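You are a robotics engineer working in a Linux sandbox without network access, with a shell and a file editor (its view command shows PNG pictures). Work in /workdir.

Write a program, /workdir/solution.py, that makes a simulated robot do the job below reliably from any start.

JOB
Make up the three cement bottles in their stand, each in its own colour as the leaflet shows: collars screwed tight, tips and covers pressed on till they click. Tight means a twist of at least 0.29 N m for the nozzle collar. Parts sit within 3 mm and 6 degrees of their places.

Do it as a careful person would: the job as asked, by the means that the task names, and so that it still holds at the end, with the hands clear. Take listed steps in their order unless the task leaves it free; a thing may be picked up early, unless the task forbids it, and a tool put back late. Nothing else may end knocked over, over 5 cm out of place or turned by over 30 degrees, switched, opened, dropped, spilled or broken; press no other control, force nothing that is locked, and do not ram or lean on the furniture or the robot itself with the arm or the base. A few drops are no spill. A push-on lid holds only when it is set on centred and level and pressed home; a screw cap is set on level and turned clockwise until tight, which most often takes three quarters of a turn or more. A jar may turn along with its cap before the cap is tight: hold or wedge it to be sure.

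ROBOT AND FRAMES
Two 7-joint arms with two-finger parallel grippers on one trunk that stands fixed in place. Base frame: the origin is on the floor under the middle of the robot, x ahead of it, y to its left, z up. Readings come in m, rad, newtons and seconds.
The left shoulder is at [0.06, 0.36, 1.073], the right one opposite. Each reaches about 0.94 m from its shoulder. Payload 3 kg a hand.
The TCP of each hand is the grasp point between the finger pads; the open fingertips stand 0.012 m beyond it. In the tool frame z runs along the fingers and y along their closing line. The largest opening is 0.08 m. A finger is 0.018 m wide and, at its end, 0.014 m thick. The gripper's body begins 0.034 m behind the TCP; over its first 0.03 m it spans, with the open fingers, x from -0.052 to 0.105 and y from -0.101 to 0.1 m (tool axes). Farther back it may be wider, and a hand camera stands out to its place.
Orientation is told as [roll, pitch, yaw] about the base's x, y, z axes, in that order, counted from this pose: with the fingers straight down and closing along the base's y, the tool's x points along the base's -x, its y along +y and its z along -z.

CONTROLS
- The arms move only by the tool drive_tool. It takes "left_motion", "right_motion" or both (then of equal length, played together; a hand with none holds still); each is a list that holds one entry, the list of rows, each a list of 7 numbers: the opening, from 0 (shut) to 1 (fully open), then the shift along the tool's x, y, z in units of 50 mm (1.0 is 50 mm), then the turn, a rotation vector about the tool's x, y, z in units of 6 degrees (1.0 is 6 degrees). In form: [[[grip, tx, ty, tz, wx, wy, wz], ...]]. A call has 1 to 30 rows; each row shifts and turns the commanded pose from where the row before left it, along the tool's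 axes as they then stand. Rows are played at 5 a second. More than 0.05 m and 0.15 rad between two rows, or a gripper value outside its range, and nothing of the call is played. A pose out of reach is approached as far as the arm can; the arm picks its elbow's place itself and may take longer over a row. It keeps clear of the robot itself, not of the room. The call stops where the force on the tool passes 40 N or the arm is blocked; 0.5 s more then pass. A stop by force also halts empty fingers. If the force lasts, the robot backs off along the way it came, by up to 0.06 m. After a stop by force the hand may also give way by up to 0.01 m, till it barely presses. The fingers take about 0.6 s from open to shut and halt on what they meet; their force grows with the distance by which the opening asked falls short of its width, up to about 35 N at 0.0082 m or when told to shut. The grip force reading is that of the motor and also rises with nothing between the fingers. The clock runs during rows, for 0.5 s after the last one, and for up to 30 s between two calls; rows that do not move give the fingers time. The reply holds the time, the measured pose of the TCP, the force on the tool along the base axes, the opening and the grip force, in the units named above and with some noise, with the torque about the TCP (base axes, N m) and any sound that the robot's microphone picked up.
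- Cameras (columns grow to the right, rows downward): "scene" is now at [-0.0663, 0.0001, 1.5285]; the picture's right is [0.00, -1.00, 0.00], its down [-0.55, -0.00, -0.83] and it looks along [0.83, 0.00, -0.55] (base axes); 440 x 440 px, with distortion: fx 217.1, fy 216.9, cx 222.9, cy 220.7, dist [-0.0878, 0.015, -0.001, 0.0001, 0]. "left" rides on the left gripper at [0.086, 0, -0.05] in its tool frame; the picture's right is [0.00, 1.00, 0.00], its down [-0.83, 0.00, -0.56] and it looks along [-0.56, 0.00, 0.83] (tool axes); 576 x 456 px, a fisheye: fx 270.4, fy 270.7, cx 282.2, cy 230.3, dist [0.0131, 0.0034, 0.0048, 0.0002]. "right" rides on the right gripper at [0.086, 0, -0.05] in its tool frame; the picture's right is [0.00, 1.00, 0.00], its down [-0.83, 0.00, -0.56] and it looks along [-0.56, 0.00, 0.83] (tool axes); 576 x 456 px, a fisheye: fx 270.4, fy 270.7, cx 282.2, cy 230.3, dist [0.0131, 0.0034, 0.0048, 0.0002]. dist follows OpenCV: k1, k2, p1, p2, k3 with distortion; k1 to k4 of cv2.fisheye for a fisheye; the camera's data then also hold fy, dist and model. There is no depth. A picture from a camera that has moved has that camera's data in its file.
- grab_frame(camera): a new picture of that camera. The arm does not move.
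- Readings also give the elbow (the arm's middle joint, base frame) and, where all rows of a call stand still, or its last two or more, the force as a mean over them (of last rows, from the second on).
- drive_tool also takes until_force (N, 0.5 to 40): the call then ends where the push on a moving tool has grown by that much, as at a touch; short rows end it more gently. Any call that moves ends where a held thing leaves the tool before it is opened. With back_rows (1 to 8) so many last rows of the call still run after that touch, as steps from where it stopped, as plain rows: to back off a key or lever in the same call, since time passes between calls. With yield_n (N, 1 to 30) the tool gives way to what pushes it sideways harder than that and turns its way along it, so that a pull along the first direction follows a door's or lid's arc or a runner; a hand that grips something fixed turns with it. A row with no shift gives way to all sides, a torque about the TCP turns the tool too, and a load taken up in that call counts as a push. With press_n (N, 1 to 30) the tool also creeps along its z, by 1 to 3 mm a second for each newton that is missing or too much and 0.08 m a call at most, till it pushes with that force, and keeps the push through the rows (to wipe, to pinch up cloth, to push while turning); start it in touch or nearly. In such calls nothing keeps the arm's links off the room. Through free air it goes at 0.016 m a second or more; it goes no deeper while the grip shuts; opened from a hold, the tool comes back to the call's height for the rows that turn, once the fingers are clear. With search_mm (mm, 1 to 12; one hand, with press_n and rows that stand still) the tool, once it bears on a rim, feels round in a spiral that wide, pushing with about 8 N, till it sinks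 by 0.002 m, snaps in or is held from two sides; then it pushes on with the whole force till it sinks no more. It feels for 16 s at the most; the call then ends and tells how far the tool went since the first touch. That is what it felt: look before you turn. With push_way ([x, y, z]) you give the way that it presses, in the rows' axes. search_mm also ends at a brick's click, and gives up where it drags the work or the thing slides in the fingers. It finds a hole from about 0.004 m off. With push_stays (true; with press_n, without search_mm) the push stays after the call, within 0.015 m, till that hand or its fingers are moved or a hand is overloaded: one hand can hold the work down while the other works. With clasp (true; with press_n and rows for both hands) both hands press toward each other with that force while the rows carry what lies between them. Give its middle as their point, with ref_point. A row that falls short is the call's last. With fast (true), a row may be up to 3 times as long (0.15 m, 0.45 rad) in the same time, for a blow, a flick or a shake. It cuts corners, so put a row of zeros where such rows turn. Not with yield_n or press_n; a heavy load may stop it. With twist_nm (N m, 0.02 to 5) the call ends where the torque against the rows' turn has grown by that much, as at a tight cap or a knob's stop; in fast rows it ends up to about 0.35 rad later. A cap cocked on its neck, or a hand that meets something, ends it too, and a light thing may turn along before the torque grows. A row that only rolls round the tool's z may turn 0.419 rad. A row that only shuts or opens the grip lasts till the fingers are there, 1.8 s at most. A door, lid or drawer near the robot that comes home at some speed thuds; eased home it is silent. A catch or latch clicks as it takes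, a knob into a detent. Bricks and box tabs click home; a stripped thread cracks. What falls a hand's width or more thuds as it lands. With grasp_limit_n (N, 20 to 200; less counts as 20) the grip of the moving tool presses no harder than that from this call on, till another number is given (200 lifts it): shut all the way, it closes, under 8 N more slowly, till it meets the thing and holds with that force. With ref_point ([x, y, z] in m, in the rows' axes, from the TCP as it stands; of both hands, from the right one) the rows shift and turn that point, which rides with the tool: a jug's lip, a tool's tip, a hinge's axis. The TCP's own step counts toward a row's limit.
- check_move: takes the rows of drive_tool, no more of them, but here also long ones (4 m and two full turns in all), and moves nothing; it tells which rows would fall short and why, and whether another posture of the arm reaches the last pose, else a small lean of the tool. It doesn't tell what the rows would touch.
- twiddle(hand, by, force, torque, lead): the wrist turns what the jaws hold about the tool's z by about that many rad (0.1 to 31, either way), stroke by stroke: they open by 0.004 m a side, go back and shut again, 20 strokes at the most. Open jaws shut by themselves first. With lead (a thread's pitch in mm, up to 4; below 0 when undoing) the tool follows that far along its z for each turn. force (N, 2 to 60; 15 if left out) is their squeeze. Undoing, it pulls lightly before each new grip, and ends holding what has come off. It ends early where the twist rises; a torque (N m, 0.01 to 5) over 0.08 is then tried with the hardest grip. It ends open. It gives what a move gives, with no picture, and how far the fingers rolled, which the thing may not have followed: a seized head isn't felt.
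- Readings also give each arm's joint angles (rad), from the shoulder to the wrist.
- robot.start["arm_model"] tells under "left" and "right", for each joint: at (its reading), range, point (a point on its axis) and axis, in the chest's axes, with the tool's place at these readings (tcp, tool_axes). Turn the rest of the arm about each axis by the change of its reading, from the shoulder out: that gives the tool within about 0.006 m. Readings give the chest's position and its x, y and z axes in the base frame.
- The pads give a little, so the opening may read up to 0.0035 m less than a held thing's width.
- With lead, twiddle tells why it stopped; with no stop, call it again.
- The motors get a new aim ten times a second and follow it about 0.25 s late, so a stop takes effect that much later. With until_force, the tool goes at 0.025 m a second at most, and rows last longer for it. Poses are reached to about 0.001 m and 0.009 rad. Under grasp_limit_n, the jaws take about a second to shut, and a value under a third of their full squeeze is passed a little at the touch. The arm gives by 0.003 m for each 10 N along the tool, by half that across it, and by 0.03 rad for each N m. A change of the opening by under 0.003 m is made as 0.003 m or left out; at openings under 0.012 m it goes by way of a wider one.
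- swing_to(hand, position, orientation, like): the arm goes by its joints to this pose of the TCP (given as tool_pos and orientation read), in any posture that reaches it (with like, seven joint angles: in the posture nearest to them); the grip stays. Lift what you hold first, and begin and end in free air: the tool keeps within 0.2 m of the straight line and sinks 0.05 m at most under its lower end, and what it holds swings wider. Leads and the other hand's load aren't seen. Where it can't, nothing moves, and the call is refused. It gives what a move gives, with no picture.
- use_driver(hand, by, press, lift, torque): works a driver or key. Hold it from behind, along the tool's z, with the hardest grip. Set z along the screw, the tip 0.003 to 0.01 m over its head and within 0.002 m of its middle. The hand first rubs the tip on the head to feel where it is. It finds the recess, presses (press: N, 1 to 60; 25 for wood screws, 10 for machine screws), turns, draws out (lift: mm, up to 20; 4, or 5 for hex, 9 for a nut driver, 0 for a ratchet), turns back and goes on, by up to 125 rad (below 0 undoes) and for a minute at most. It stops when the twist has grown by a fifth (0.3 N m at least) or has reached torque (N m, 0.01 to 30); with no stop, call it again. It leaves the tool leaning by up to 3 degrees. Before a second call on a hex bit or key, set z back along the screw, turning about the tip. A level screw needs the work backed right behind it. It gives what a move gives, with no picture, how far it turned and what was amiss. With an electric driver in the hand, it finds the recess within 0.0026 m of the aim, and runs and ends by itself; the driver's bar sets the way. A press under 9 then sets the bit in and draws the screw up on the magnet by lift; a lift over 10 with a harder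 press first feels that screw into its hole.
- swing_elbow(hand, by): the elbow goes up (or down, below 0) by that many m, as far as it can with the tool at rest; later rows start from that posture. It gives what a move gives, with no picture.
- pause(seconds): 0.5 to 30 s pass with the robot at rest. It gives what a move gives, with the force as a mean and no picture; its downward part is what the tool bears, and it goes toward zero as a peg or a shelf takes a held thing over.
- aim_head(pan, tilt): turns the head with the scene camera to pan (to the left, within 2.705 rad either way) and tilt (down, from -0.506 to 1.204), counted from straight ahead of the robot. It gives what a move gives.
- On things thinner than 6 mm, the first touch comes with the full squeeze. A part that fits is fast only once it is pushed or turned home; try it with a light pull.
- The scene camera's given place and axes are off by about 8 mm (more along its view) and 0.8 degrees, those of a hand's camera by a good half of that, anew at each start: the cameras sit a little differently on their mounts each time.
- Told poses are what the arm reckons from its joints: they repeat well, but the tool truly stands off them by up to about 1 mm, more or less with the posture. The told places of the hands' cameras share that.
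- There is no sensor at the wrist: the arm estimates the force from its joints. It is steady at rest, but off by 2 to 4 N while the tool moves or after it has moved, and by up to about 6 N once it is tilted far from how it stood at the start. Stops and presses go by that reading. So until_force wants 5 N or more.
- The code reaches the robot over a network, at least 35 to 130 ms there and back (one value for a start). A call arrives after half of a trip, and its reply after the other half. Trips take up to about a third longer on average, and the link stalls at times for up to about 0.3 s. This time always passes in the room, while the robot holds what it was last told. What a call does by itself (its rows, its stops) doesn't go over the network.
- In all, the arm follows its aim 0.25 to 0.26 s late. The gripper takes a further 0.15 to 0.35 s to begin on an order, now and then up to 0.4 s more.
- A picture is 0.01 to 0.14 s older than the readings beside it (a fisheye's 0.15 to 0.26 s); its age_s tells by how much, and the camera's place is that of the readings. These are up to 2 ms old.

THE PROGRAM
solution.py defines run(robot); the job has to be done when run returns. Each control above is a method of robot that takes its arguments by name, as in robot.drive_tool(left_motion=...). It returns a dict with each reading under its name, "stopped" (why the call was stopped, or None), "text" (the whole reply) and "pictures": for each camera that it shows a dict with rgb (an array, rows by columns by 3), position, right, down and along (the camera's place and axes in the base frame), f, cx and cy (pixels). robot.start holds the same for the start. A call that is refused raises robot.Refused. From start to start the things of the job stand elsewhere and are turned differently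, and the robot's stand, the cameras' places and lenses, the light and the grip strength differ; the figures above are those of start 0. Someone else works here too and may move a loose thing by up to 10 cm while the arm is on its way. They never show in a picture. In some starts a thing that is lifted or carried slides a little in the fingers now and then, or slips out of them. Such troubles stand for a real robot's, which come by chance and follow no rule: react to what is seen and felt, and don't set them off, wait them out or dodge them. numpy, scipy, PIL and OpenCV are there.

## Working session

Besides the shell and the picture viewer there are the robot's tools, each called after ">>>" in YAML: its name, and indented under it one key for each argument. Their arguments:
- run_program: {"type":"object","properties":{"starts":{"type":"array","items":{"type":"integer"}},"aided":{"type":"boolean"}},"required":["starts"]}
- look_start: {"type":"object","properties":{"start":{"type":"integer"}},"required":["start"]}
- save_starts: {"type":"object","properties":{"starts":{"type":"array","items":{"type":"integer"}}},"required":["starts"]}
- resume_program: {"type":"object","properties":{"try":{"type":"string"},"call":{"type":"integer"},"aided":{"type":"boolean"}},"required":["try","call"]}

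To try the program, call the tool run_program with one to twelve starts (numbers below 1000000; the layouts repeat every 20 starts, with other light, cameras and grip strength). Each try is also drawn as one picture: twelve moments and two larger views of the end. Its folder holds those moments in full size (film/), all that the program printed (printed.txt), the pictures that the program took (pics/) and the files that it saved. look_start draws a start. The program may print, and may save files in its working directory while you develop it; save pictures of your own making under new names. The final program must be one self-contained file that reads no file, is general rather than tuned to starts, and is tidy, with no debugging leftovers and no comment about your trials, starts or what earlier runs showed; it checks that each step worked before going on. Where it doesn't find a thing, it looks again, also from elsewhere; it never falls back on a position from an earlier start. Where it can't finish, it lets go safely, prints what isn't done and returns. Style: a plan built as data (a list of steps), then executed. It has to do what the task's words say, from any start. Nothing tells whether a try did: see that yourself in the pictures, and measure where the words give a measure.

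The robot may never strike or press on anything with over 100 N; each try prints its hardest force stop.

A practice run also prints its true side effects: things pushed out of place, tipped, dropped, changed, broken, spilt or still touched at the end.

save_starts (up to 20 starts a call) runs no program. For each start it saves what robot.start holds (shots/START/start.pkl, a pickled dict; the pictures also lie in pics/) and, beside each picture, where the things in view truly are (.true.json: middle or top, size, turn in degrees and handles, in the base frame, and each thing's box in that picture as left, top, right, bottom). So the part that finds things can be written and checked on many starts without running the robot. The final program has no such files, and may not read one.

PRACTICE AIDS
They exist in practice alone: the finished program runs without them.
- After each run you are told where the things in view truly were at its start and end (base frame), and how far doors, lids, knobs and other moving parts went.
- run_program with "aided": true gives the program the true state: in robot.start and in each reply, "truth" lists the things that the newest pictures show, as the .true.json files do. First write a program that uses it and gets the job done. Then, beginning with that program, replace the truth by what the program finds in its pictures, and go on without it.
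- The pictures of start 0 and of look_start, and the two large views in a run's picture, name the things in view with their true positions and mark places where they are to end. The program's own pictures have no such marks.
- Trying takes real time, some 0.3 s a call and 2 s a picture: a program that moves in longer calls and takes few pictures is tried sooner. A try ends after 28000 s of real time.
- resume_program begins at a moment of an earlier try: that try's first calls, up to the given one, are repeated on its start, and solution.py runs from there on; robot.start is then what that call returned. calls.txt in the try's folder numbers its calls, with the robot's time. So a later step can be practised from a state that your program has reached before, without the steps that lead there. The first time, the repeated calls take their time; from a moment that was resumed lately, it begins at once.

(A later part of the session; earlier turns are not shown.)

>>> run_program:
  starts: [36,37,38,39]
  aided: true

```text
start 36: the program ran to its end; ended at 681 s after 543 calls; force stops 0; side effects: none; picture: runs/053_start36/film.png
truly, at the start (base frame, m): blue-banded bottle middle [0.72, 0.385, 0.766], turned -90.0 degrees; green-banded bottle middle [0.81, 0.33, 0.766], turned -90.0 degrees; yellow-banded bottle middle [0.81, 0.435, 0.766], turned -90.0 degrees; nozzle collar middle [0.83, -0.305, 0.743], turned -90.0 degrees; dispensing tip middle [0.75, -0.235, 0.752], turned -90.0 degrees; tip cover middle [0.68, -0.285, 0.75], turned -90.0 degrees; nozzle collar middle [0.83, -0.185, 0.743], turned -90.0 degrees; dispensing tip middle [0.75, -0.285, 0.752], turned -90.0 degrees; tip cover middle [0.68, -0.235, 0.75], turned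 -90.0 degrees; nozzle collar middle [0.83, -0.245, 0.743], turned -90.0 degrees; dispensing tip middle [0.75, -0.185, 0.752], turned -90.0 degrees; tip cover middle [0.68, -0.185, 0.75], turned -90.0 degrees; bottle stand middle [0.755, 0.055, 0.742], turned -90.0 degrees; cement bottle board middle [0.75, 0.055, 0.73], turned -90.0 degrees
truly, at the end (base frame, m): blue-banded bottle middle [0.755, 0.129, 0.772], turned -105.0 degrees; green-banded bottle middle [0.81, 0.33, 0.766], turned -90.0 degrees; yellow-banded bottle middle [0.755, -0.02, 0.772], turned -149.0 degrees; nozzle collar middle [0.755, 0.129, 0.823], turned -135.0 degrees; dispensing tip middle [0.75, -0.235, 0.752], turned -90.0 degrees; nozzle collar middle [0.83, -0.185, 0.743], turned -90.0 degrees; dispensing tip middle [0.75, -0.285, 0.752], turned -90.0 degrees; tip cover middle [0.68, -0.235, 0.75], turned -90.0 degrees; nozzle collar middle [0.755, -0.02, 0.823], turned -147.0 degrees; dispensing tip middle [0.75, -0.185, 0.752], turned -90.0 degrees; tip cover middle [0.68, -0.185, 0.75], turned -90.0 degrees; bottle stand middle [0.755, 0.055, 0.742], turned -90.0 degrees; cement bottle board middle [0.75, 0.055, 0.73], turned -90.0 degrees; leaflet middle [1.054, 0.047, 0.853], turned -96.0 degrees

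start 37: the program ran to its end; ended at 748 s after 552 calls; force stops 0; side effects: none; picture: runs/053_start37/film.png
truly, at the start (base frame, m): blue-banded bottle middle [0.72, 0.385, 0.766], turned -90.0 degrees; green-banded bottle middle [0.81, 0.33, 0.766], turned -90.0 degrees; yellow-banded bottle middle [0.81, 0.435, 0.766], turned -90.0 degrees; nozzle collar middle [0.83, -0.305, 0.743], turned -90.0 degrees; dispensing tip middle [0.75, -0.235, 0.752], turned -90.0 degrees; tip cover middle [0.68, -0.285, 0.75], turned -90.0 degrees; nozzle collar middle [0.83, -0.185, 0.743], turned -90.0 degrees; dispensing tip middle [0.75, -0.285, 0.752], turned -90.0 degrees; tip cover middle [0.68, -0.235, 0.75], turned -90.0 degrees; nozzle collar middle [0.83, -0.245, 0.743], turned -90.0 degrees; dispensing tip middle [0.75, -0.185, 0.752], turned -90.0 degrees; tip cover middle [0.68, -0.185, 0.75], turned -90.0 degrees; bottle stand middle [0.755, 0.055, 0.742], turned -90.0 degrees
truly, at the end (base frame, m): blue-banded bottle middle [0.755, 0.13, 0.772], turned -104.0 degrees; green-banded bottle middle [0.81, 0.33, 0.766], turned -90.0 degrees; yellow-banded bottle middle [0.755, -0.02, 0.772], turned -150.0 degrees; nozzle collar middle [0.755, 0.13, 0.823], turned -51.0 degrees; dispensing tip middle [0.75, -0.235, 0.752], turned -90.0 degrees; tip cover middle [0.68, -0.285, 0.75], turned -90.0 degrees; nozzle collar middle [0.83, -0.185, 0.743], turned -90.0 degrees; dispensing tip middle [0.75, -0.285, 0.752], turned -90.0 degrees; tip cover middle [0.68, -0.235, 0.75], turned -90.0 degrees; nozzle collar middle [0.803, -0.036, 0.738], turned 165.0 degrees; dispensing tip middle [0.75, -0.185, 0.752], turned -90.0 degrees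; tip cover middle [0.68, -0.185, 0.75], turned -90.0 degrees

start 38: the program ran to its end; ended at 724 s after 595 calls; force stops 0; side effects: none; picture: runs/053_start38/film.png
truly, at the start (base frame, m): blue-banded bottle middle [0.72, 0.385, 0.766], turned -90.0 degrees; green-banded bottle middle [0.81, 0.33, 0.766], turned -90.0 degrees; yellow-banded bottle middle [0.81, 0.435, 0.766], turned -90.0 degrees; nozzle collar middle [0.83, -0.305, 0.743], turned -90.0 degrees; dispensing tip middle [0.75, -0.235, 0.752], turned -90.0 degrees; tip cover middle [0.68, -0.285, 0.75], turned -90.0 degrees; nozzle collar middle [0.83, -0.185, 0.743], turned -90.0 degrees; dispensing tip middle [0.75, -0.285, 0.752], turned -90.0 degrees; tip cover middle [0.68, -0.235, 0.75], turned -90.0 degrees; nozzle collar middle [0.83, -0.245, 0.743], turned -90.0 degrees; dispensing tip middle [0.75, -0.185, 0.752], turned -90.0 degrees; tip cover middle [0.68, -0.185, 0.75], turned -90.0 degrees; bottle stand middle [0.755, 0.055, 0.742], turned -90.0 degrees; cement bottle board middle [0.75, 0.055, 0.73], turned -90.0 degrees
truly, at the end (base frame, m): blue-banded bottle middle [0.755, 0.129, 0.772], turned -105.0 degrees; green-banded bottle middle [0.81, 0.33, 0.766], turned -90.0 degrees; yellow-banded bottle middle [0.755, -0.02, 0.772], turned -160.0 degrees; nozzle collar middle [0.755, 0.129, 0.823], turned 106.0 degrees; dispensing tip middle [0.75, -0.235, 0.752], turned -90.0 degrees; tip cover middle [0.68, -0.285, 0.75], turned -90.0 degrees; nozzle collar middle [0.83, -0.185, 0.743], turned -90.0 degrees; dispensing tip middle [0.75, -0.285, 0.752], turned -90.0 degrees; tip cover middle [0.68, -0.235, 0.75], turned -90.0 degrees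; nozzle collar middle [0.755, -0.02, 0.823], turned 90.0 degrees; dispensing tip middle [0.75, -0.185, 0.752], turned -90.0 degrees; tip cover middle [0.68, -0.185, 0.75], turned -90.0 degrees; bottle stand middle [0.755, 0.055, 0.742], turned -90.0 degrees; cement bottle board middle [0.75, 0.055, 0.73], turned -90.0 degrees; leaflet middle [1.044, 0.089, 0.853], turned -93.0 degrees

start 39: the program ran to its end; ended at 1090 s after 788 calls; force stops 0; side effects: none; picture: runs/053_start39/film.png
truly, at the start (base frame, m): blue-banded bottle middle [0.72, 0.385, 0.766], turned -90.0 degrees; green-banded bottle middle [0.81, 0.33, 0.766], turned -90.0 degrees; yellow-banded bottle middle [0.81, 0.435, 0.766], turned -90.0 degrees; nozzle collar middle [0.83, -0.305, 0.743], turned -90.0 degrees; dispensing tip middle [0.75, -0.235, 0.752], turned -90.0 degrees; tip cover middle [0.68, -0.285, 0.75], turned -90.0 degrees; nozzle collar middle [0.83, -0.185, 0.743], turned -90.0 degrees; dispensing tip middle [0.75, -0.285, 0.752], turned -90.0 degrees; tip cover middle [0.68, -0.235, 0.75], turned -90.0 degrees; nozzle collar middle [0.83, -0.245, 0.743], turned -90.0 degrees; dispensing tip middle [0.75, -0.185, 0.752], turned -90.0 degrees; tip cover middle [0.68, -0.185, 0.75], turned -90.0 degrees; bottle stand middle [0.755, 0.055, 0.742], turned -90.0 degrees; cement bottle board middle [0.75, 0.055, 0.73], turned -90.0 degrees
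truly, at the end (base frame, m): blue-banded bottle middle [0.755, 0.13, 0.772], turned -106.0 degrees; green-banded bottle middle [0.81, 0.33, 0.766], turned -90.0 degrees; yellow-banded bottle middle [0.755, -0.021, 0.772], turned -151.0 degrees; nozzle collar middle [0.755, 0.13, 0.823], turned -29.0 degrees; dispensing tip middle [0.75, -0.235, 0.752], turned -91.0 degrees; tip cover middle [0.68, -0.285, 0.75], turned -90.0 degrees; nozzle collar middle [0.83, -0.185, 0.743], turned -90.0 degrees; dispensing tip middle [0.75, -0.285, 0.752], turned -90.0 degrees; tip cover middle [0.68, -0.235, 0.75], turned -90.0 degrees; nozzle collar middle [0.755, -0.021, 0.823], turned 58.0 degrees; dispensing tip middle [0.75, -0.185, 0.752], turned -90.0 degrees; tip cover middle [0.68, -0.185, 0.75], turned -90.0 degrees; bottle stand middle [0.755, 0.055, 0.742], turned -90.0 degrees; cement bottle board middle [0.75, 0.055, 0.73], turned -90.0 degrees; leaflet middle [1.069, 0.08, 0.853], turned -97.0 degrees
```

```bash
cd /workdir && for s in 36 37 38 39; do echo == $s; grep -vE "^\s*$" runs/053_start$s/log.txt | cut -c1-200 | head -70; done
```

```text
== 36
== #0 t=0 real 0 cpu 1: find
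   #12 stand ok [753.3  54.1 752.9] yaw 0.1 m 1.00 []
   #22 search cpu 8.1
      found blue collar [ 827.6 -306.2  730.7] iou 0.83 err [-2.4 -1.2  2.4] tilt 0.0/0 yaw -90.0
      found blue tip [ 750.  -236.   737.7] iou 0.86 err [ 0.  -1.   2.1] tilt 0.0/0 yaw -90.0
      found blue cover [ 679.4 -285.   739.3] iou 0.89 err [-0.6 -0.   3.3] tilt 0.0/0 yaw -90.0
      found green collar [ 830.3 -186.6  728.6] iou 0.91 err [ 0.3 -1.6  0.4] tilt 0.0/0 yaw -90.0
      found green tip [ 749.6 -285.8  737.6] iou 0.84 err [-0.4 -0.8  2. ] tilt 0.0/0 yaw -90.0
      found green cover [ 680.  -235.3  738.5] iou 0.86 err [ 0.  -0.3  2.5] tilt 0.0/0 yaw -90.0
      found yellow collar [ 828.6 -246.6  729.5] iou 0.92 err [-1.4 -1.6  1.2] tilt 0.0/0 yaw -90.0
      found yellow tip [ 750.1 -186.2  736.3] iou 0.84 err [ 0.1 -1.2  0.7] tilt 0.0/0 yaw -90.0
      found yellow cover [ 680.6 -185.4  737.4] iou 0.89 err [ 0.6 -0.4  1.4] tilt 0.0/0 yaw -90.0
   #33 search cpu 3.6
      found blue bottle [717.5 384.1 730.4] iou 0.74 err [-2.5 -0.9  2.4] tilt 0.0/0 yaw -90.0
      found green bottle [806.5 329.6 728.7] iou 0.87 err [-3.5 -0.4  0.7] tilt 0.0/0 yaw -90.0
      found yellow bottle [807.3 433.6 727.8] iou 0.89 err [-2.7 -1.4 -0.2] tilt 0.0/0 yaw -90.0
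== #33 t=43 real 79 cpu 15: lock test
== #42 t=60 real 97 cpu 15: lock
ELBOW 1.216
ELBOW after 2.492 [ 519.9 -355.3  964.6]
== #48 t=68 real 107 cpu 15: seat blue
   grasp blue bottle left cost 0.22 yaw 0 lean 0 cam 0.00 bend 0.63 open 62 askew 0.00 cpu 0.9
   #57 blue bottle ok [719.3 384.7 728. ] moved 3.1 m 0.79 sh 0.98 err [-0.9 -0.3 -0. ] tilt 0.3/0 yaw -90.0
   grasp blue bottle left cost 0.22 yaw 0 lean 0 cam 0.00 bend 0.63 open 62 askew 0.00 cpu 0.8
   #78 stand ok [754.6  54.3 754.8] yaw -0.1 m 0.85 [([0.755, 0.055, 0.742], -90.0)]
   #78 load False d [-0.1 -0.  -0.1] rot [0.  0.4 0. ] m 0.63 sh 0.98 w 41.4 | prior err [-0.4 -0.6 -0.1] tilt 0.1/0 yaw -105.0 | fit err [-0.1 -0.6 -0. ] tilt 0.3/0 yaw -105.0
   #87 drive_tool stopped in row 6 (left hand): the force on the tool changed by as much as was asked; the c []
   #87 release blue bottle at [754.4 129.4 781. ] yaw -15 lean 0 w 41.4 bend 0.84 q [0.3, 1.0, -0.0, 1.4, 0.0, 0.8, 0.0] err [-0.4  0.3  0.1] tilt 0.1/0 yaw -105.0
   #99 blue bottle ok [754.2 129.1 734.1] moved 0.4 m 0.64 sh 0.91 err [-0.8  0.2  0.1] tilt 0.1/0 yaw -105.0
== #99 t=124 real 208 cpu 20: seat yellow
   grasp yellow bottle left cost 0.56 yaw 30 lean 0 cam 0.00 bend 0.89 open 62 askew 0.00 cpu 0.5
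   #108 yellow bottle ok [809.7 434.5 728.2] moved 2.6 m 0.70 sh 0.96 err [-0.5 -0.5  0.2] tilt 0.3/0 yaw -90.0
   grasp yellow bottle left cost 0.56 yaw 30 lean 0 cam 0.00 bend 0.90 open 62 askew 0.00 cpu 0.5
   #135 stand ok [754.6  54.9 755. ] yaw -0.1 m 0.75 [([0.755, 0.055, 0.742], -90.0)]
   #135 load False d [ 0.8 -0.1  0.8] rot [0.1 0.4 0. ] m 0.64 sh 0.98 w 41.2 | prior err [-0.5  0.2  1.1] tilt 0.3/0 yaw -150.0 | fit err [-1.   0.4  0.3] tilt 0.4/0 yaw -150.0
   #143 drive_tool stopped in row 7 (left hand): the force on the tool changed by as much as was asked; the c []
   #150 drive_tool stopped in row 7 (left hand): the force on the tool changed by as much as was asked; the c []
   #154 drive_tool stopped in row 6 (left hand): the force on the tool changed by as much as was asked; the c []
   #154 release yellow bottle at [755.  -20.5 782.1] yaw -30 lean 0 w 41.2 bend 1.11 q [0.5, 1.3, 0.1, 0.8, -0.1, 1.1, -0.0] err [ 0.3 -0.7  1.2] tilt 0.4/1 yaw -150.0
   #166 yellow bottle ok [753.1 -20.3 734.4] moved 2.3 m 0.76 sh 0.89 err [-0.7 -0.2  0.4] tilt 0.4/0 yaw -150.0
== #166 t=194 real 326 cpu 23: collar blue
   grasp blue collar right cost 1.14 yaw 90 lean 23 cam -0.39 bend 0.84 open 46 askew 0.00 cpu 0.3
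   #182 blue collar ok [ 830.2 -303.8  727.8] moved 4.5 m 0.95 sh 0.96 err [ 0.2  0.9 -0.4] tilt 1.1/0 yaw -90.0
   grasp blue collar right cost 1.10 yaw 90 lean 23 cam -0.39 bend 0.85 open 46 askew 0.00 cpu 0.4
DROP blue collar at [777.3 -64.8 823.9]
collar blue: the blue collar is not between the fingers
== #198 t=236 real 388 cpu 24: back off
== #200 t=239 real 391 cpu 24: collar blue
   #212 search cpu 2.0
      found blue collar [ 801.9 -144.   735.2] iou 0.81 err [ 1.5 -1.2 -2.8] tilt 90.0/121 yaw -115.0
   #220 examine blue collar True [ 793.3 -129.1  736.9] dir 79 err [ 0.3  0.9 -1.1] tilt 120.9/121 yaw -115.0
   grasp blue collar right cost 0.26 yaw 75 lean 0 cam 0.00 bend 0.92 open 33 askew 0.06 cpu 5.8
   #244 drive_tool stopped in row 13 (right hand): the force on the tool changed by as much as was asked; the []
   #244 release blue collar at [636.4  49.4 740.3] yaw 120 lean 0 w 25.8 bend 0.71 q [0.6, 1.0, -0.0, 1.5, 0.0, 0.7, -1.5] err [-0.3  1.1 -1.4] tilt 120.9/121 yaw -70.0
   #264 search cpu 1.7
      found blue collar [640.5  42.3 735.8] iou 0.84 err [-1.8  0.7 -2.2] tilt 90.0/121 yaw -41.0
   #279 examine blue collar True [631.6  52.2 736.5] dir 114 err [ 0.6  1.2 -1.5] tilt 120.9/121 yaw -41.0
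   grasp blue collar left cost 0.32 yaw -60 lean 0 cam 0.00 bend 0.58 open 33 askew 0.09 cpu 10.5
   #310 drive_tool stopped in row 12 (left hand): the force on the tool changed by as much as was asked; the  []
   #310 release blue collar at [638.5  51.  740.3] yaw -30 lean 0 w 25.3 bend 0.58 q [0.6, 0.8, -0.1, 1.7, 0.2, 0.6, -0.1] err [ 0.3 -1.  -3. ] tilt 121.2/120 yaw 4.0
   #322 search cpu 1.4
      found blue collar [642.5  51.  739.3] iou 0.84 err [-4.3  0.1  1.3] tilt 90.0/121 yaw -5.0
   #340 examine blue collar True [633.3  56.9 737. ] dir 149 err [ 0.3  0.9 -1. ] tilt 120.9/121 yaw -5.0
   grasp blue collar right cost 4.10 yaw -31 lean 28 cam -0.47 bend 0.40 open 46 askew 0.00 cpu 0.5
   #374 drive_tool stopped in row 12 (right hand): the force on the tool changed by as much as was asked; the []
   #374 release blue collar at [635.3  50.4 746.5] yaw 120 lean 53 w 24.6 bend 0.66 q [0.9, 1.2, -0.1, 1.1, -0.8, 1.3, -0.9] err [-1.   0.7 -1.6] tilt 39.5/39 yaw -79.0
   #393 search cpu 1.8
      found blue collar [632.   55.5 726.9] iou 0.85 err [-1.  -0.5 -1.3] tilt 0.0/0 yaw -75.0
   grasp blue collar left cost 0.78 yaw 45 lean 14 cam -0.25 bend 0.45 open 46 askew 0.00 cpu 1.2
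   #403 blue collar ok [632.5  55.4 727.8] moved 1.0 m 0.99 sh 0.99 err [-0.6 -0.6 -0.4] tilt 0.2/0 yaw -75.0
== 37
== #0 t=0 real 0 cpu 1: find
   #12 stand ok [754.9  55.6 752.9] yaw 0.2 m 1.00 []
   #22 search cpu 8.0
      found blue collar [ 830.8 -304.8  729.6] iou 0.82 err [0.8 0.2 1.4] tilt 0.0/0 yaw -90.0
      found blue tip [ 751.3 -235.1  737.6] iou 0.84 err [ 1.3 -0.1  2. ] tilt 0.0/0 yaw -90.0
      found blue cover [ 681.5 -285.2  737.6] iou 0.89 err [ 1.5 -0.2  1.6] tilt 0.0/0 yaw -90.0
      found green collar [ 829.5 -185.   730.1] iou 0.91 err [-0.5 -0.   1.9] tilt 0.0/0 yaw -90.0
      found green tip [ 751.3 -285.1  737.3] iou 0.84 err [ 1.3 -0.1  1.7] tilt 0.0/0 yaw -90.0
      found green cover [ 680.7 -235.1  738.7] iou 0.83 err [ 0.7 -0.1  2.7] tilt 0.0/0 yaw -90.0
      found yellow collar [ 831.1 -244.9  728.8] iou 0.94 err [1.1 0.1 0.6] tilt 0.0/0 yaw -90.0
      found yellow tip [ 750.2 -185.2  736.9] iou 0.80 err [ 0.2 -0.2  1.3] tilt 0.0/0 yaw -90.0
      found yellow cover [ 680.6 -185.   738.1] iou 0.85 err [ 0.6 -0.   2.1] tilt 0.0/0 yaw -90.0
   #32 search cpu 3.8
      found blue bottle [718.9 385.  730.4] iou 0.72 err [-1.1  0.   2.4] tilt 0.0/0 yaw -90.0
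      found green bottle [810.  330.5 727.5] iou 0.88 err [-0.   0.5 -0.5] tilt 0.0/0 yaw -90.0
      found yellow bottle [808.1 435.  728.7] iou 0.87 err [-1.9  0.   0.7] tilt 0.0/0 yaw -90.0
== #32 t=44 real 82 cpu 15: lock test
== #42 t=64 real 103 cpu 15: lock
ELBOW 1.222
ELBOW after 2.492 [ 520.6 -354.9  965.7]
== #48 t=71 real 111 cpu 15: seat blue
   grasp blue bottle left cost 0.22 yaw 0 lean 0 cam 0.00 bend 0.64 open 62 askew 0.00 cpu 0.9
   #57 blue bottle ok [719.5 385.1 728.1] moved 2.4 m 0.81 sh 0.98 err [-0.6 -0.1  0.1] tilt 0.2/0 yaw -90.0
   grasp blue bottle left cost 0.22 yaw 0 lean 0 cam 0.00 bend 0.64 open 62 askew 0.00 cpu 0.8
   #75 stand ok [755.4  54.8 754.5] yaw 0.3 m 0.84 [([0.755, 0.055, 0.742], -90.0)]
   #75 load False d [-0.  -0.   0.2] rot [-0.  -0.1 -0. ] m 0.69 sh 0.97 w 41.3 | prior err [-0.8 -0.1  0.3] tilt 0.4/0 yaw -104.0 | fit err [-0.8 -0.1  0.1] tilt 0.4/0 yaw -104.0
   #84 drive_tool stopped in row 6 (left hand): the force on the tool changed by as much as was asked; the c []
   #84 release blue bottle at [754.9 129.5 781.2] yaw -15 lean 0 w 41.3 bend 0.85 q [0.3, 1.0, -0.0, 1.3, 0.0, 0.8, 0.0] err [-0.1 -0.5  0.2] tilt 0.1/0 yaw -105.0
   #96 blue bottle ok [755.2 129.2 734.4] moved 0.6 m 0.67 sh 0.89 err [-0.5 -0.4  0.4] tilt 1.2/0 yaw -105.0
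== #96 t=127 real 213 cpu 20: seat yellow
   grasp yellow bottle left cost 0.58 yaw 30 lean 0 cam 0.00 bend 0.89 open 62 askew 0.00 cpu 0.6
   #106 yellow bottle ok [809.6 434.9 728.4] moved 1.5 m 0.66 sh 0.93 err [-0.5 -0.2  0.4] tilt 0.3/0 yaw -90.0
   grasp yellow bottle left cost 0.58 yaw 30 lean 0 cam 0.00 bend 0.90 open 62 askew 0.00 cpu 0.5
   #131 stand ok [754.7  55.2 754.7] yaw 0.1 m 0.75 [([0.755, 0.055, 0.742], -90.0)]
   #131 load False d [ 0.3 -0.3  0.2] rot [ 0.2 -0.   0. ] m 0.68 sh 0.95 w 41.3 | prior err [-0.5  0.4  0.1] tilt 0.1/1 yaw -150.0 | fit err [-0.9  0.4 -0.1] tilt 0.3/1 yaw -150.0
   #140 drive_tool stopped in row 6 (left hand): the force on the tool changed by as much as was asked; the c []
   #140 release yellow bottle at [755.2 -19.9 781.8] yaw -30 lean 0 w 41.3 bend 1.11 q [0.5, 1.3, 0.1, 0.8, -0.1, 1.1, -0.0] err [-0.8  0.1  0.9] tilt 0.1/1 yaw -150.0
   #152 yellow bottle ok [754.2 -19.9 734.6] moved 0.6 m 0.67 sh 0.85 err [-0.9  0.1  0.6] tilt 0.2/0 yaw -150.0
== #152 t=189 real 315 cpu 23: collar blue
   grasp blue collar right cost 1.14 yaw 90 lean 23 cam -0.39 bend 0.85 open 46 askew 0.00 cpu 0.3
   #168 blue collar ok [ 830.2 -304.2  727.9] moved 2.0 m 0.93 sh 0.95 err [ 0.2  0.4 -0.4] tilt 1.6/0 yaw -90.0
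   grasp blue collar right cost 1.10 yaw 90 lean 23 cam -0.39 bend 0.85 open 46 askew 0.00 cpu 0.4
   #185 drive_tool  ['heard: thud']
DROP blue collar at [ 804.6 -189.4  851.5]
collar blue: the blue collar is not between the fingers
== #187 t=236 real 379 cpu 24: back off
== #189 t=238 real 382 cpu 24: collar blue
   #201 search cpu 1.2
      found blue collar [747.9 131.7 768.3] iou 0.58 err [-74.7 303.9  25.3] tilt 90.0/0 yaw -90.0
   #214 examine blue collar False [755.3 118.9 768.3] dir -60 err [-74.7 303.9  25.3] tilt 90.0/0 yaw -90.0
   #214 search cpu 1.5
      not found blue collar [([0.781, -0.225, 0.738], 121, 10.0), ([0.83, -0.185, 0.743], 0, -90.0), ([0.83, -0.245, 0.743], 0, -90.0)]
   #222 search cpu 0.9
      not found blue collar [([0.781, -0.225, 0.738], 121, 10.0), ([0.83, -0.185, 0.743], 0, -90.0), ([0.83, -0.245, 0.743], 0, -90.0)]
   #229 search cpu 0.6
      not found blue collar [([0.781, -0.225, 0.738], 121, 10.0), ([0.83, -0.185, 0.743], 0, -90.0), ([0.83, -0.245, 0.743], 0, -90.0)]
   #239 search cpu 0.9
      not found blue collar [([0.781, -0.225, 0.738], 121, 10.0), ([0.83, -0.185, 0.743], 0, -90.0), ([0.83, -0.245, 0.743], 0, -90.0)]
   #252 search cpu 0.9
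      found blue collar [ 788.6 -214.6  744. ] iou 0.88 err [ 1.2 -0.5 -1.6] tilt 120.9/121 yaw 10.0
   #265 examine blue collar True [ 780.7 -224.7  737.1] dir -121 err [-0.3  0.3 -0.9] tilt 120.9/121 yaw 10.0
   grasp blue collar right cost 1.46 yaw 0 lean 0 cam 0.00 bend 0.81 open 39 askew 0.74 cpu 6.1
   #296 release blue collar at [638.4  57.4 742. ] yaw 30 lean 0 w 30.4 bend 0.74 q [0.6, 1.0, -0.0, 1.4, 0.0, 0.7, 0.1] err [-4.9  1.3 -4. ] tilt 139.4/122 yaw 41.0
   #314 search cpu 1.5
      found blue collar [628.7  64.7 744.5] iou 0.82 err [ 1.1  0.7 -1.1] tilt 120.9/121 yaw 32.0
   #330 examine blue collar True [634.3  52.9 738. ] dir -74 err [ 0.3 -0.1  0. ] tilt 120.9/121 yaw 32.0
   grasp blue collar right cost 4.70 yaw 106 lean 28 cam -0.47 bend 0.44 open 46 askew 0.00 cpu 0.5
   #355 drive_tool stopped in row 12 (right hand): the force on the tool changed by as much as was asked; the []
   #355 release blue collar at [637.9  52.2 747.6] yaw 135 lean 53 w 25.4 bend 0.41 q [1.1, 1.1, -0.4, 1.4, -0.7, 0.9, -1.0] err [ 1.6 -0.5 -0.5] tilt 39.5/40 yaw 9.0
   #378 search cpu 1.7
== 38
== #0 t=0 real 0 cpu 1: find
   #12 stand ok [754.   54.6 754. ] yaw 0.1 m 1.00 []
   #22 search cpu 7.7
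      found blue collar [ 829.2 -304.3  729.8] iou 0.83 err [-0.8  0.7  1.5] tilt 0.0/0 yaw -90.0
      found blue tip [ 751.3 -234.8  737. ] iou 0.86 err [1.3 0.2 1.4] tilt 0.0/0 yaw -90.0
      found blue cover [ 680.7 -284.9  738.1] iou 0.89 err [0.7 0.1 2.1] tilt 0.0/0 yaw -90.0
      found green collar [ 830.4 -184.4  728.3] iou 0.90 err [0.4 0.6 0. ] tilt 0.0/0 yaw -90.0
      found green tip [ 750.8 -284.7  737.2] iou 0.84 err [0.8 0.3 1.6] tilt 0.0/0 yaw -90.0
      found green cover [ 680.5 -234.9  738.3] iou 0.86 err [0.5 0.1 2.3] tilt 0.0/0 yaw -90.0
      found yellow collar [ 830.3 -244.7  728.5] iou 0.92 err [0.3 0.3 0.2] tilt 0.0/0 yaw -90.0
      found yellow tip [ 750.3 -184.7  736.1] iou 0.84 err [0.3 0.3 0.5] tilt 0.0/0 yaw -90.0
      found yellow cover [ 680.4 -184.7  738. ] iou 0.88 err [0.4 0.3 2. ] tilt 0.0/0 yaw -90.0
   #32 search cpu 3.6
      found blue bottle [718.8 384.4 730.5] iou 0.74 err [-1.2 -0.6  2.5] tilt 0.0/0 yaw -90.0
      found green bottle [808.1 329.4 729. ] iou 0.88 err [-1.9 -0.6  1. ] tilt 0.0/0 yaw -90.0
      found yellow bottle [806.1 433.3 730.5] iou 0.86 err [-3.9 -1.7  2.5] tilt 0.0/0 yaw -90.0
== #32 t=41 real 78 cpu 15: lock test
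== #42 t=60 real 99 cpu 15: lock
ELBOW 1.223
ELBOW after 2.498 [ 519.  -354.2  967.1]
== #48 t=68 real 109 cpu 15: seat blue
   grasp blue bottle left cost 0.22 yaw 0 lean 0 cam 0.00 bend 0.64 open 62 askew 0.00 cpu 0.9
   #57 blue bottle ok [719.9 385.1 727.6] moved 3.2 m 0.84 sh 0.98 err [-0.4  0.2 -0.4] tilt 0.4/0 yaw -90.0
   grasp blue bottle left cost 0.22 yaw 0 lean 0 cam 0.00 bend 0.63 open 62 askew 0.00 cpu 0.9
   #80 stand ok [754.9  54.9 754.8] yaw -0.0 m 0.89 [([0.755, 0.055, 0.742], -90.0)]
   #80 load False d [-0.2 -0.1 -0.1] rot [ 0.1 -0.1  0. ] m 0.74 sh 0.98 w 41.4 | prior err [-0.5  0.4 -0.6] tilt 0.2/0 yaw -105.0 | fit err [-0.4  0.3 -0.5] tilt 0.2/0 yaw -105.0
   #89 drive_tool stopped in row 6 (left hand): the force on the tool changed by as much as was asked; the c []
   #89 release blue bottle at [755.  129.9 780.5] yaw -15 lean 0 w 41.4 bend 0.83 q [0.3, 1.0, 0.0, 1.4, -0.0, 0.8, 0.1] err [-0.8 -0.2 -0.4] tilt 0.1/0 yaw -105.0
   #101 blue bottle ok [754.4 129.7 734.2] moved 1.1 m 0.65 sh 0.90 err [-0.9 -0.2  0.2] tilt 0.6/0 yaw -105.0
== #101 t=125 real 218 cpu 20: seat yellow
   grasp yellow bottle left cost 0.56 yaw 30 lean 0 cam 0.00 bend 0.89 open 62 askew 0.00 cpu 0.5
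   #111 yellow bottle ok [809.6 435.  728.6] moved 4.3 m 0.76 sh 0.94 err [-0.6 -0.   0.6] tilt 0.3/0 yaw -90.0
   grasp yellow bottle left cost 0.56 yaw 30 lean 0 cam 0.00 bend 0.90 open 62 askew 0.00 cpu 0.5
   #139 stand ok [755.1  55.4 754.8] yaw -0.2 m 0.81 [([0.755, 0.055, 0.742], -90.0)]
   #139 load False d [-0.6 -0.1  0.8] rot [0.2 0.3 0. ] m 0.77 sh 0.98 w 40.7 | prior err [-0.8  0.8  0.3] tilt 0.4/0 yaw -158.0 | fit err [-0.1  0.3 -0.6] tilt 0.4/0 yaw -158.0
   #148 drive_tool stopped in row 7 (left hand): the force on the tool changed by as much as was asked; the c []
   #152 drive_tool stopped in row 6 (left hand): the force on the tool changed by as much as was asked; the c []
   #152 release yellow bottle at [754.1 -19.  781.7] yaw -30 lean 0 w 40.7 bend 1.11 q [0.6, 1.3, -0.1, 0.8, 0.1, 1.1, -0.1] err [-0.6  0.8  0.5] tilt 0.2/0 yaw -158.0
   #164 yellow bottle ok [753.9 -19.6 734.5] moved 0.5 m 0.77 sh 0.89 err [-1.1  0.7  0.5] tilt 0.4/0 yaw -158.0
== #164 t=191 real 331 cpu 22: collar blue
   grasp blue collar right cost 1.14 yaw 90 lean 23 cam -0.39 bend 0.84 open 46 askew 0.00 cpu 0.4
   #180 blue collar ok [ 830.6 -304.6  728.6] moved 1.9 m 0.93 sh 0.96 err [0.5 0.2 0.3] tilt 0.7/0 yaw -90.0
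   grasp blue collar right cost 1.10 yaw 90 lean 23 cam -0.39 bend 0.85 open 46 askew 0.00 cpu 0.4
DROP blue collar at [ 818.9 -252.9  800.4]
collar blue: the blue collar is not between the fingers
== #201 t=237 real 397 cpu 24: back off
== #203 t=239 real 399 cpu 24: collar blue
   #215 search cpu 1.1
      found blue collar [ 808.2 -263.3  741.2] iou 0.84 err [-3.6 -0.3  3.2] tilt 90.0/121 yaw -56.0
   #225 examine blue collar True [ 798.4 -268.1  738.4] dir -146 err [ 0.4 -0.1  0.4] tilt 120.9/121 yaw -56.0
   grasp blue collar right cost 0.24 yaw 30 lean 0 cam 0.00 bend 0.85 open 33 askew 0.06 cpu 4.5
   #252 drive_tool stopped in row 13 (right hand): the force on the tool changed by as much as was asked; the []
   #252 release blue collar at [639.   57.1 741.4] yaw 30 lean 0 w 25.5 bend 0.73 q [0.7, 1.0, -0.1, 1.4, 0.1, 0.7, 0.0] err [ 0.3  0.4 -0.3] tilt 121.1/122 yaw -56.0
   #272 search cpu 1.6
      found blue collar [640.5  61.4 740.4] iou 0.82 err [-5.3  0.4  2.4] tilt 90.0/121 yaw -56.0
   #282 examine blue collar True [632.5  56.6 737.1] dir -139 err [ 0.5  0.6 -0.9] tilt 120.9/121 yaw -56.0
   grasp blue collar left cost 4.21 yaw 41 lean 28 cam -0.47 bend 0.30 open 46 askew 0.00 cpu 0.5
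   #317 drive_tool stopped in row 13 (left hand): the force on the tool changed by as much as was asked; the  []
   #317 release blue collar at [636.4  57.8 748.3] yaw -120 lean 53 w 24.8 bend 0.48 q [0.7, 1.0, -0.0, 1.5, -1.0, 1.1, -0.7] err [ 0.3  1.  -0.7] tilt 39.9/40 yaw 163.0
   #333 search cpu 1.4
      found blue collar [633.8  51.2 726.7] iou 0.85 err [ 0.8  0.2 -1.5] tilt 0.0/0 yaw 167.0
   grasp blue collar left cost 0.78 yaw 45 lean 14 cam -0.25 bend 0.46 open 46 askew 0.00 cpu 1.1
   #342 blue collar ok [633.7  51.9 727.3] moved 0.9 m 0.99 sh 0.99 err [ 0.7  0.8 -1. ] tilt 0.2/0 yaw 167.0
   grasp blue collar left cost 0.77 yaw 45 lean 14 cam -0.25 bend 0.46 open 46 askew 0.00 cpu 1.1
   #368 blue bottle ok [755.2 129.4 733.6] moved 1.0 m 0.79 sh 0.92 err [-0.5  0.8 -0.4] tilt 1.1/0 yaw -105.0
   #368 load True d [-0.4 -0.2 -1.5] rot [ 2.2 -0.  -0.6] m 0.55 sh 0.94 w 25.5 | prior err [ 0.2  0.4 -2.2] tilt 0.3/2 yaw 107.0 | fit err [ 0.3  0.7 -0.7] tilt 2.0/2 yaw 107.0
   #376 release blue collar at [753.3 129.5 820.8] yaw -15 lean 15 w 25.5 bend 0.47 q [0.5, 0.8, -0.2, 1.6, 0.1, 0.5, 0.0] err [ 0.2 -0.4 -1.1] tilt 0.1/1 yaw 107.0
   #385 blue collar ok [754.3 129.5 807.6] moved 0.4 m 0.97 sh 0.97 err [-0.7  0.5 -0.7] tilt 0.1/0 yaw 106.0
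RESULT blue collar True
== #385 t=457 real 747 cpu 45: collar yellow
== 39
== #0 t=0 real 0 cpu 1: find
   #12 stand ok [755.4  53.3 754.9] yaw -0.1 m 1.00 []
   #22 search cpu 6.8
      found blue collar [ 830.4 -303.2  728.1] iou 0.83 err [ 0.4  1.8 -0.2] tilt 0.0/0 yaw -90.0
      found blue tip [ 749.2 -233.8  738.1] iou 0.83 err [-0.8  1.2  2.5] tilt 0.0/0 yaw -90.0
      found blue cover [ 680.5 -284.2  737.6] iou 0.88 err [0.5 0.8 1.6] tilt 0.0/0 yaw -90.0
      found green collar [ 827.4 -183.1  729.4] iou 0.92 err [-2.6  1.9  1.1] tilt 0.0/0 yaw -90.0
      found green tip [ 749.8 -283.8  737.4] iou 0.81 err [-0.2  1.2  1.8] tilt 0.0/0 yaw -90.0
      found green cover [ 678.9 -234.4  739.7] iou 0.79 err [-1.1  0.6  3.7] tilt 0.0/0 yaw -90.0
      found yellow collar [ 828.5 -243.   728.4] iou 0.93 err [-1.5  2.   0.2] tilt 0.0/0 yaw -90.0
      found yellow tip [ 748.4 -184.   736.3] iou 0.76 err [-1.6  1.   0.7] tilt 0.0/0 yaw -90.0
      found yellow cover [ 678.7 -184.7  738.5] iou 0.83 err [-1.3  0.3  2.5] tilt 0.0/0 yaw -90.0
   #32 search cpu 4.1
      found blue bottle [719.5 384.  731.1] iou 0.73 err [-0.5 -1.   3.1] tilt 0.0/0 yaw -90.0
      found green bottle [808.9 329.1 730.1] iou 0.86 err [-1.1 -0.9  2.1] tilt 0.0/0 yaw -90.0
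      found yellow bottle [809.1 433.4 729.6] iou 0.87 err [-0.9 -1.6  1.6] tilt 0.0/0 yaw -90.0
== #32 t=45 real 81 cpu 15: lock test
== #42 t=66 real 103 cpu 15: lock
ELBOW 1.218
ELBOW after 2.489 [ 519.9 -356.6  967.2]
== #48 t=74 real 112 cpu 15: seat blue
   grasp blue bottle left cost 0.22 yaw 0 lean 0 cam 0.00 bend 0.64 open 62 askew 0.00 cpu 0.9
   #57 blue bottle ok [720.2 384.7 728.3] moved 3.0 m 0.87 sh 0.98 err [-0.1 -0.1  0.3] tilt 0.6/0 yaw -90.0
   grasp blue bottle left cost 0.22 yaw 0 lean 0 cam 0.00 bend 0.64 open 62 askew 0.00 cpu 0.8
   #74 stand ok [755.1  54.7 755.6] yaw -0.1 m 0.85 [([0.755, 0.055, 0.742], -90.0)]
   #74 load False d [-0.4 -0.   0.5] rot [0.1 0.3 0. ] m 0.75 sh 0.98 w 41.4 | prior err [-0.3  0.3  0.6] tilt 0.4/1 yaw -105.0 | fit err [0.3 0.2 0.1] tilt 0.6/1 yaw -105.0
   #82 release blue bottle at [755.  130.1 781.6] yaw -15 lean 1 w 41.4 bend 0.85 q [0.3, 1.0, -0.0, 1.3, 0.0, 0.8, 0.0] err [-0.   0.1  0.5] tilt 0.3/1 yaw -105.0
   #94 blue bottle ok [753.8 130.4 734.1] moved 0.8 m 0.63 sh 0.88 err [0.4 0.1 0.1] tilt 1.0/0 yaw -105.0
== #94 t=131 real 214 cpu 19: seat yellow
   grasp yellow bottle left cost 0.56 yaw 30 lean 0 cam 0.00 bend 0.90 open 62 askew 0.00 cpu 0.6
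   #104 yellow bottle ok [810.9 434.9 727.8] moved 3.0 m 0.77 sh 0.97 err [ 0.4 -0.2 -0.2] tilt 0.8/0 yaw -90.0
   grasp yellow bottle left cost 0.56 yaw 30 lean 0 cam 0.00 bend 0.90 open 62 askew 0.00 cpu 0.5
   #132 stand ok [755.4  54.6 754.9] yaw -0.2 m 0.78 [([0.755, 0.055, 0.742], -90.0)]
   #132 load False d [ 0.3  0.  -0.1] rot [0.1 0.5 0. ] m 0.73 sh 0.99 w 41.4 | prior err [ 0.2 -0.5 -0.5] tilt 0.3/1 yaw -150.0 | fit err [ 0.2 -0.4 -0.4] tilt 0.7/1 yaw -150.0
   #141 drive_tool stopped in row 6 (left hand): the force on the tool changed by as much as was asked; the c []
   #141 release yellow bottle at [755.5 -20.4 780.4] yaw -30 lean 1 w 41.4 bend 1.12 q [0.5, 1.3, 0.0, 0.8, -0.0, 1.1, -0.0] err [ 0.2 -0.2 -0.1] tilt 0.5/1 yaw -150.0
   #153 yellow bottle ok [754.9 -19.7 734.4] moved 1.0 m 0.71 sh 0.89 err [-0.2  0.3  0.4] tilt 0.1/0 yaw -150.0
== #153 t=196 real 318 cpu 22: collar blue
   grasp blue collar right cost 1.14 yaw 90 lean 23 cam -0.39 bend 0.85 open 46 askew 0.00 cpu 0.4
   #169 blue collar ok [ 829.7 -304.1  727.8] moved 1.2 m 0.85 sh 0.95 err [-0.3  0.9 -0.4] tilt 0.2/0 yaw -90.0
   grasp blue collar right cost 1.10 yaw 90 lean 23 cam -0.39 bend 0.85 open 46 askew 0.00 cpu 0.4
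   #189 drive_tool  ['heard: thud']
DROP blue collar at [ 785.6 -101.4  841. ]
collar blue: the blue collar is not between the fingers
== #191 t=244 real 387 cpu 23: back off
== #193 t=247 real 390 cpu 23: collar blue
   #205 search cpu 2.4
      found blue collar [ 818.2 -129.3  739. ] iou 0.83 err [-8.7  9.7  1. ] tilt 90.0/121 yaw -171.0
   #214 examine blue collar True [ 813.2 -132.7  736.5] dir -47 err [ 0.2  1.3 -1.5] tilt 120.9/121 yaw -171.0
   grasp blue collar right cost 0.54 yaw 135 lean 0 cam 0.00 bend 1.03 open 32 askew 0.03 cpu 5.8
   #243 release blue collar at [640.4  56.6 740.5] yaw 30 lean 0 w 25.3 bend 0.74 q [0.9, 1.0, -0.4, 1.4, 0.4, 0.8, -0.1] err [ 0.5  0.8 -1. ] tilt 120.8/121 yaw 89.0
   #263 search cpu 1.8
      found blue collar [646.3  57.  739.9] iou 0.82 err [-2.6 -1.   2.9] tilt 90.0/121 yaw 89.0
   #272 examine blue collar True [635.3  52.7 736.9] dir -154 err [ 0.3 -0.3 -0.1] tilt 120.9/121 yaw 89.0
   grasp blue collar right cost 0.16 yaw 30 lean 0 cam 0.00 bend 0.73 open 33 askew 0.06 cpu 10.6
   #304 drive_tool stopped in row 13 (right hand): the force on the tool changed by as much as was asked; the []
   #304 release blue collar at [640.2  56.4 740.6] yaw 30 lean 0 w 25.1 bend 0.73 q [0.7, 1.0, -0.1, 1.4, 0.1, 0.7, 0.0] err [ 0.6  0.8 -2. ] tilt 121.2/120 yaw 95.0
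   #322 search cpu 1.4
      found blue collar [645.   57.2 740.3] iou 0.83 err [-2.8 -0.8  3.3] tilt 90.0/121 yaw 94.0
   #331 examine blue collar True [634.7  52.9 737.3] dir -148 err [ 0.7 -0.1  0.3] tilt 120.9/121 yaw 94.0
   grasp blue collar left cost 4.40 yaw 32 lean 28 cam -0.47 bend 0.20 open 46 askew 0.00 cpu 0.5
   #365 drive_tool stopped in row 11 (left hand): the force on the tool changed by as much as was asked; the  []
   #365 release blue collar at [636.9  55.9 748. ] yaw -120 lean 53 w 24.8 bend 0.48 q [0.6, 1.0, 0.1, 1.5, -1.1, 1.2, -0.7] err [0.3 0.8 0.2] tilt 39.6/39 yaw 8.0
   #382 search cpu 1.7
      found blue collar [633.7  50.1 728.6] iou 0.85 err [-0.3 -0.9  0.3] tilt 0.0/0 yaw 15.0
   grasp blue collar left cost 0.77 yaw 30 lean 14 cam -0.25 bend 0.37 open 46 askew 0.00 cpu 1.5
   #391 blue collar ok [634.2  51.  727.8] moved 1.3 m 0.98 sh 0.99 err [ 0.1  0.  -0.5] tilt 0.3/0 yaw 15.0
   grasp blue collar left cost 0.77 yaw 30 lean 14 cam -0.25 bend 0.37 open 46 askew 0.00 cpu 1.3
   #411 blue bottle ok [755.  129.7 734.1] moved 1.4 m 0.76 sh 0.93 err [-0.4 -0.1  0.1] tilt 0.6/0 yaw -105.0
   #411 load True d [-0.4 -0.2 -1.7] rot [ 2.7 -0.  -0.7] m 0.53 sh 0.92 w 25.2 | prior err [ 0.9 -0.5 -2.6] tilt 0.1/3 yaw -30.0 | fit err [ 1.1 -0.  -0.8] tilt 2.7/3 yaw -30.0
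```

```bash
cd /workdir && for s in 36 37 38 39; do echo == $s; grep -E "^(DROP|RESULT|ELBOW|collar|lock|clear)" runs/053_start$s/log.txt | cut -c1-200; done; echo; sed -n '70,200p' runs/053_start37/log.txt | cut -c1-220
```

```text
== 36
ELBOW 1.216
ELBOW after 2.492 [ 519.9 -355.3  964.6]
DROP blue collar at [777.3 -64.8 823.9]
collar blue: the blue collar is not between the fingers
RESULT blue collar True
DROP yellow collar at [ 782.  -132.5  813. ]
collar yellow: the yellow collar is not between the fingers
RESULT yellow collar True
== 37
ELBOW 1.222
ELBOW after 2.492 [ 520.6 -354.9  965.7]
DROP blue collar at [ 804.6 -189.4  851.5]
collar blue: the blue collar is not between the fingers
RESULT blue collar True
DROP yellow collar at [765.8 -93.4 851.1]
collar yellow: the yellow collar is not between the fingers
collar yellow: no hand can get at the yellow collar
collar yellow: no hand can get at the yellow collar
RESULT yellow collar False
== 38
ELBOW 1.223
ELBOW after 2.498 [ 519.  -354.2  967.1]
DROP blue collar at [ 818.9 -252.9  800.4]
collar blue: the blue collar is not between the fingers
RESULT blue collar True
DROP yellow collar at [ 827.5 -238.5  845.5]
collar yellow: the yellow collar is not between the fingers
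RESULT yellow collar True
== 39
ELBOW 1.218
ELBOW after 2.489 [ 519.9 -356.6  967.2]
DROP blue collar at [ 785.6 -101.4  841. ]
collar blue: the blue collar is not between the fingers
RESULT blue collar True
DROP yellow collar at [ 807.4 -193.   821. ]
collar yellow: the yellow collar is not between the fingers
RESULT yellow collar True

   #378 search cpu 1.7
      found blue collar [628.4  59.8 729. ] iou 0.85 err [-1.6  0.8  0.8] tilt 0.0/0 yaw 10.0
   grasp blue collar left cost 0.78 yaw 45 lean 14 cam -0.25 bend 0.44 open 46 askew 0.00 cpu 1.4
   #387 blue collar ok [630.4  59.5 727.4] moved 2.6 m 0.99 sh 0.99 err [ 0.4  0.4 -0.9] tilt 0.5/0 yaw 10.0
   grasp blue collar left cost 0.77 yaw 45 lean 14 cam -0.25 bend 0.44 open 46 askew 0.00 cpu 1.3
   #409 blue bottle ok [755.2 129.5 734. ] moved 0.5 m 0.74 sh 0.90 err [-0.5 -0.4 -0. ] tilt 1.1/0 yaw -105.0
   #409 load True d [-0.5  0.1 -1.8] rot [-2.8  0.   0.7] m 0.44 sh 0.88 w 25.4 | prior err [ 0.4  0.1 -2.1] tilt 0.2/4 yaw -51.0 | fit err [ 0.3 -0.5 -0.2] tilt 3.1/4 yaw -51.0
   #414 release blue collar at [753.  130.7 820.3] yaw -15 lean 15 w 25.4 bend 0.46 q [0.4, 0.8, -0.1, 1.6, 0.2, 0.5, -0.1] err [-0.  -0.2 -0.8] tilt 0.3/1 yaw -51.0
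   #423 blue collar ok [754.6 130.4 807.1] moved 0.9 m 0.96 sh 0.95 err [-0.4  0.4 -1.2] tilt 0.2/0 yaw -51.0
RESULT blue collar True
== #423 t=555 real 843 cpu 57: collar yellow
   grasp yellow collar right cost 1.39 yaw 90 lean 14 cam -0.25 bend 0.90 open 46 askew 0.00 cpu 0.7
   #438 yellow collar ok [ 830.1 -244.5  727.8] moved 1.4 m 0.95 sh 0.93 err [ 0.1  0.2 -0.5] tilt 1.3/0 yaw -90.0
   grasp yellow collar right cost 1.37 yaw 90 lean 14 cam -0.25 bend 0.89 open 46 askew 0.00 cpu 0.8
DROP yellow collar at [765.8 -93.4 851.1]
collar yellow: the yellow collar is not between the fingers
== #461 t=606 real 906 cpu 60: back off
== #463 t=608 real 910 cpu 60: collar yellow
   #476 search cpu 1.9
      not found yellow collar [([0.755, 0.13, 0.823], 0, -51.0), ([0.83, -0.185, 0.743], 0, -90.0), ([0.803, -0.036, 0.738], 121, 165.0)]
   #483 search cpu 1.9
      found yellow collar [807.9 -21.5 734.5] iou 0.84 err [ 2.4 -0.  -3.5] tilt 90.0/121 yaw 165.0
   #491 examine yellow collar False [805.4 -36.  734.5] dir -100 err [ 2.4 -0.  -3.5] tilt 90.0/121 yaw 165.0
   #491 search cpu 1.2
      not found yellow collar [([0.755, 0.13, 0.823], 0, -51.0), ([0.83, -0.185, 0.743], 0, -90.0), ([0.803, -0.036, 0.738], 121, 165.0)]
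   #499 search cpu 2.2
      found yellow collar [806.6 -23.6 745.2] iou 0.84 err [ 1.4 -0.1 -0.4] tilt 120.9/121 yaw 165.0
   #513 examine yellow collar True [802.6 -35.5 737.6] dir -87 err [-0.4  0.5 -0.4] tilt 120.9/121 yaw 165.0
collar yellow: no hand can get at the yellow collar
== #513 t=675 real 1011 cpu 81: back off
== #514 t=687 real 1019 cpu 81: collar yellow
   #528 search cpu 2.1
      found yellow collar [806.3 -23.5 745.8] iou 0.83 err [ 1.1 -0.   0.2] tilt 120.9/121 yaw 165.0
   #542 examine yellow collar True [802.4 -35.4 736.7] dir -87 err [-0.6  0.6 -1.3] tilt 120.9/121 yaw 165.0
collar yellow: no hand can get at the yellow collar
== #542 t=722 real 1068 cpu 95: back off
== #543 t=735 real 1075 cpu 95: clear
RESULT yellow collar False
```

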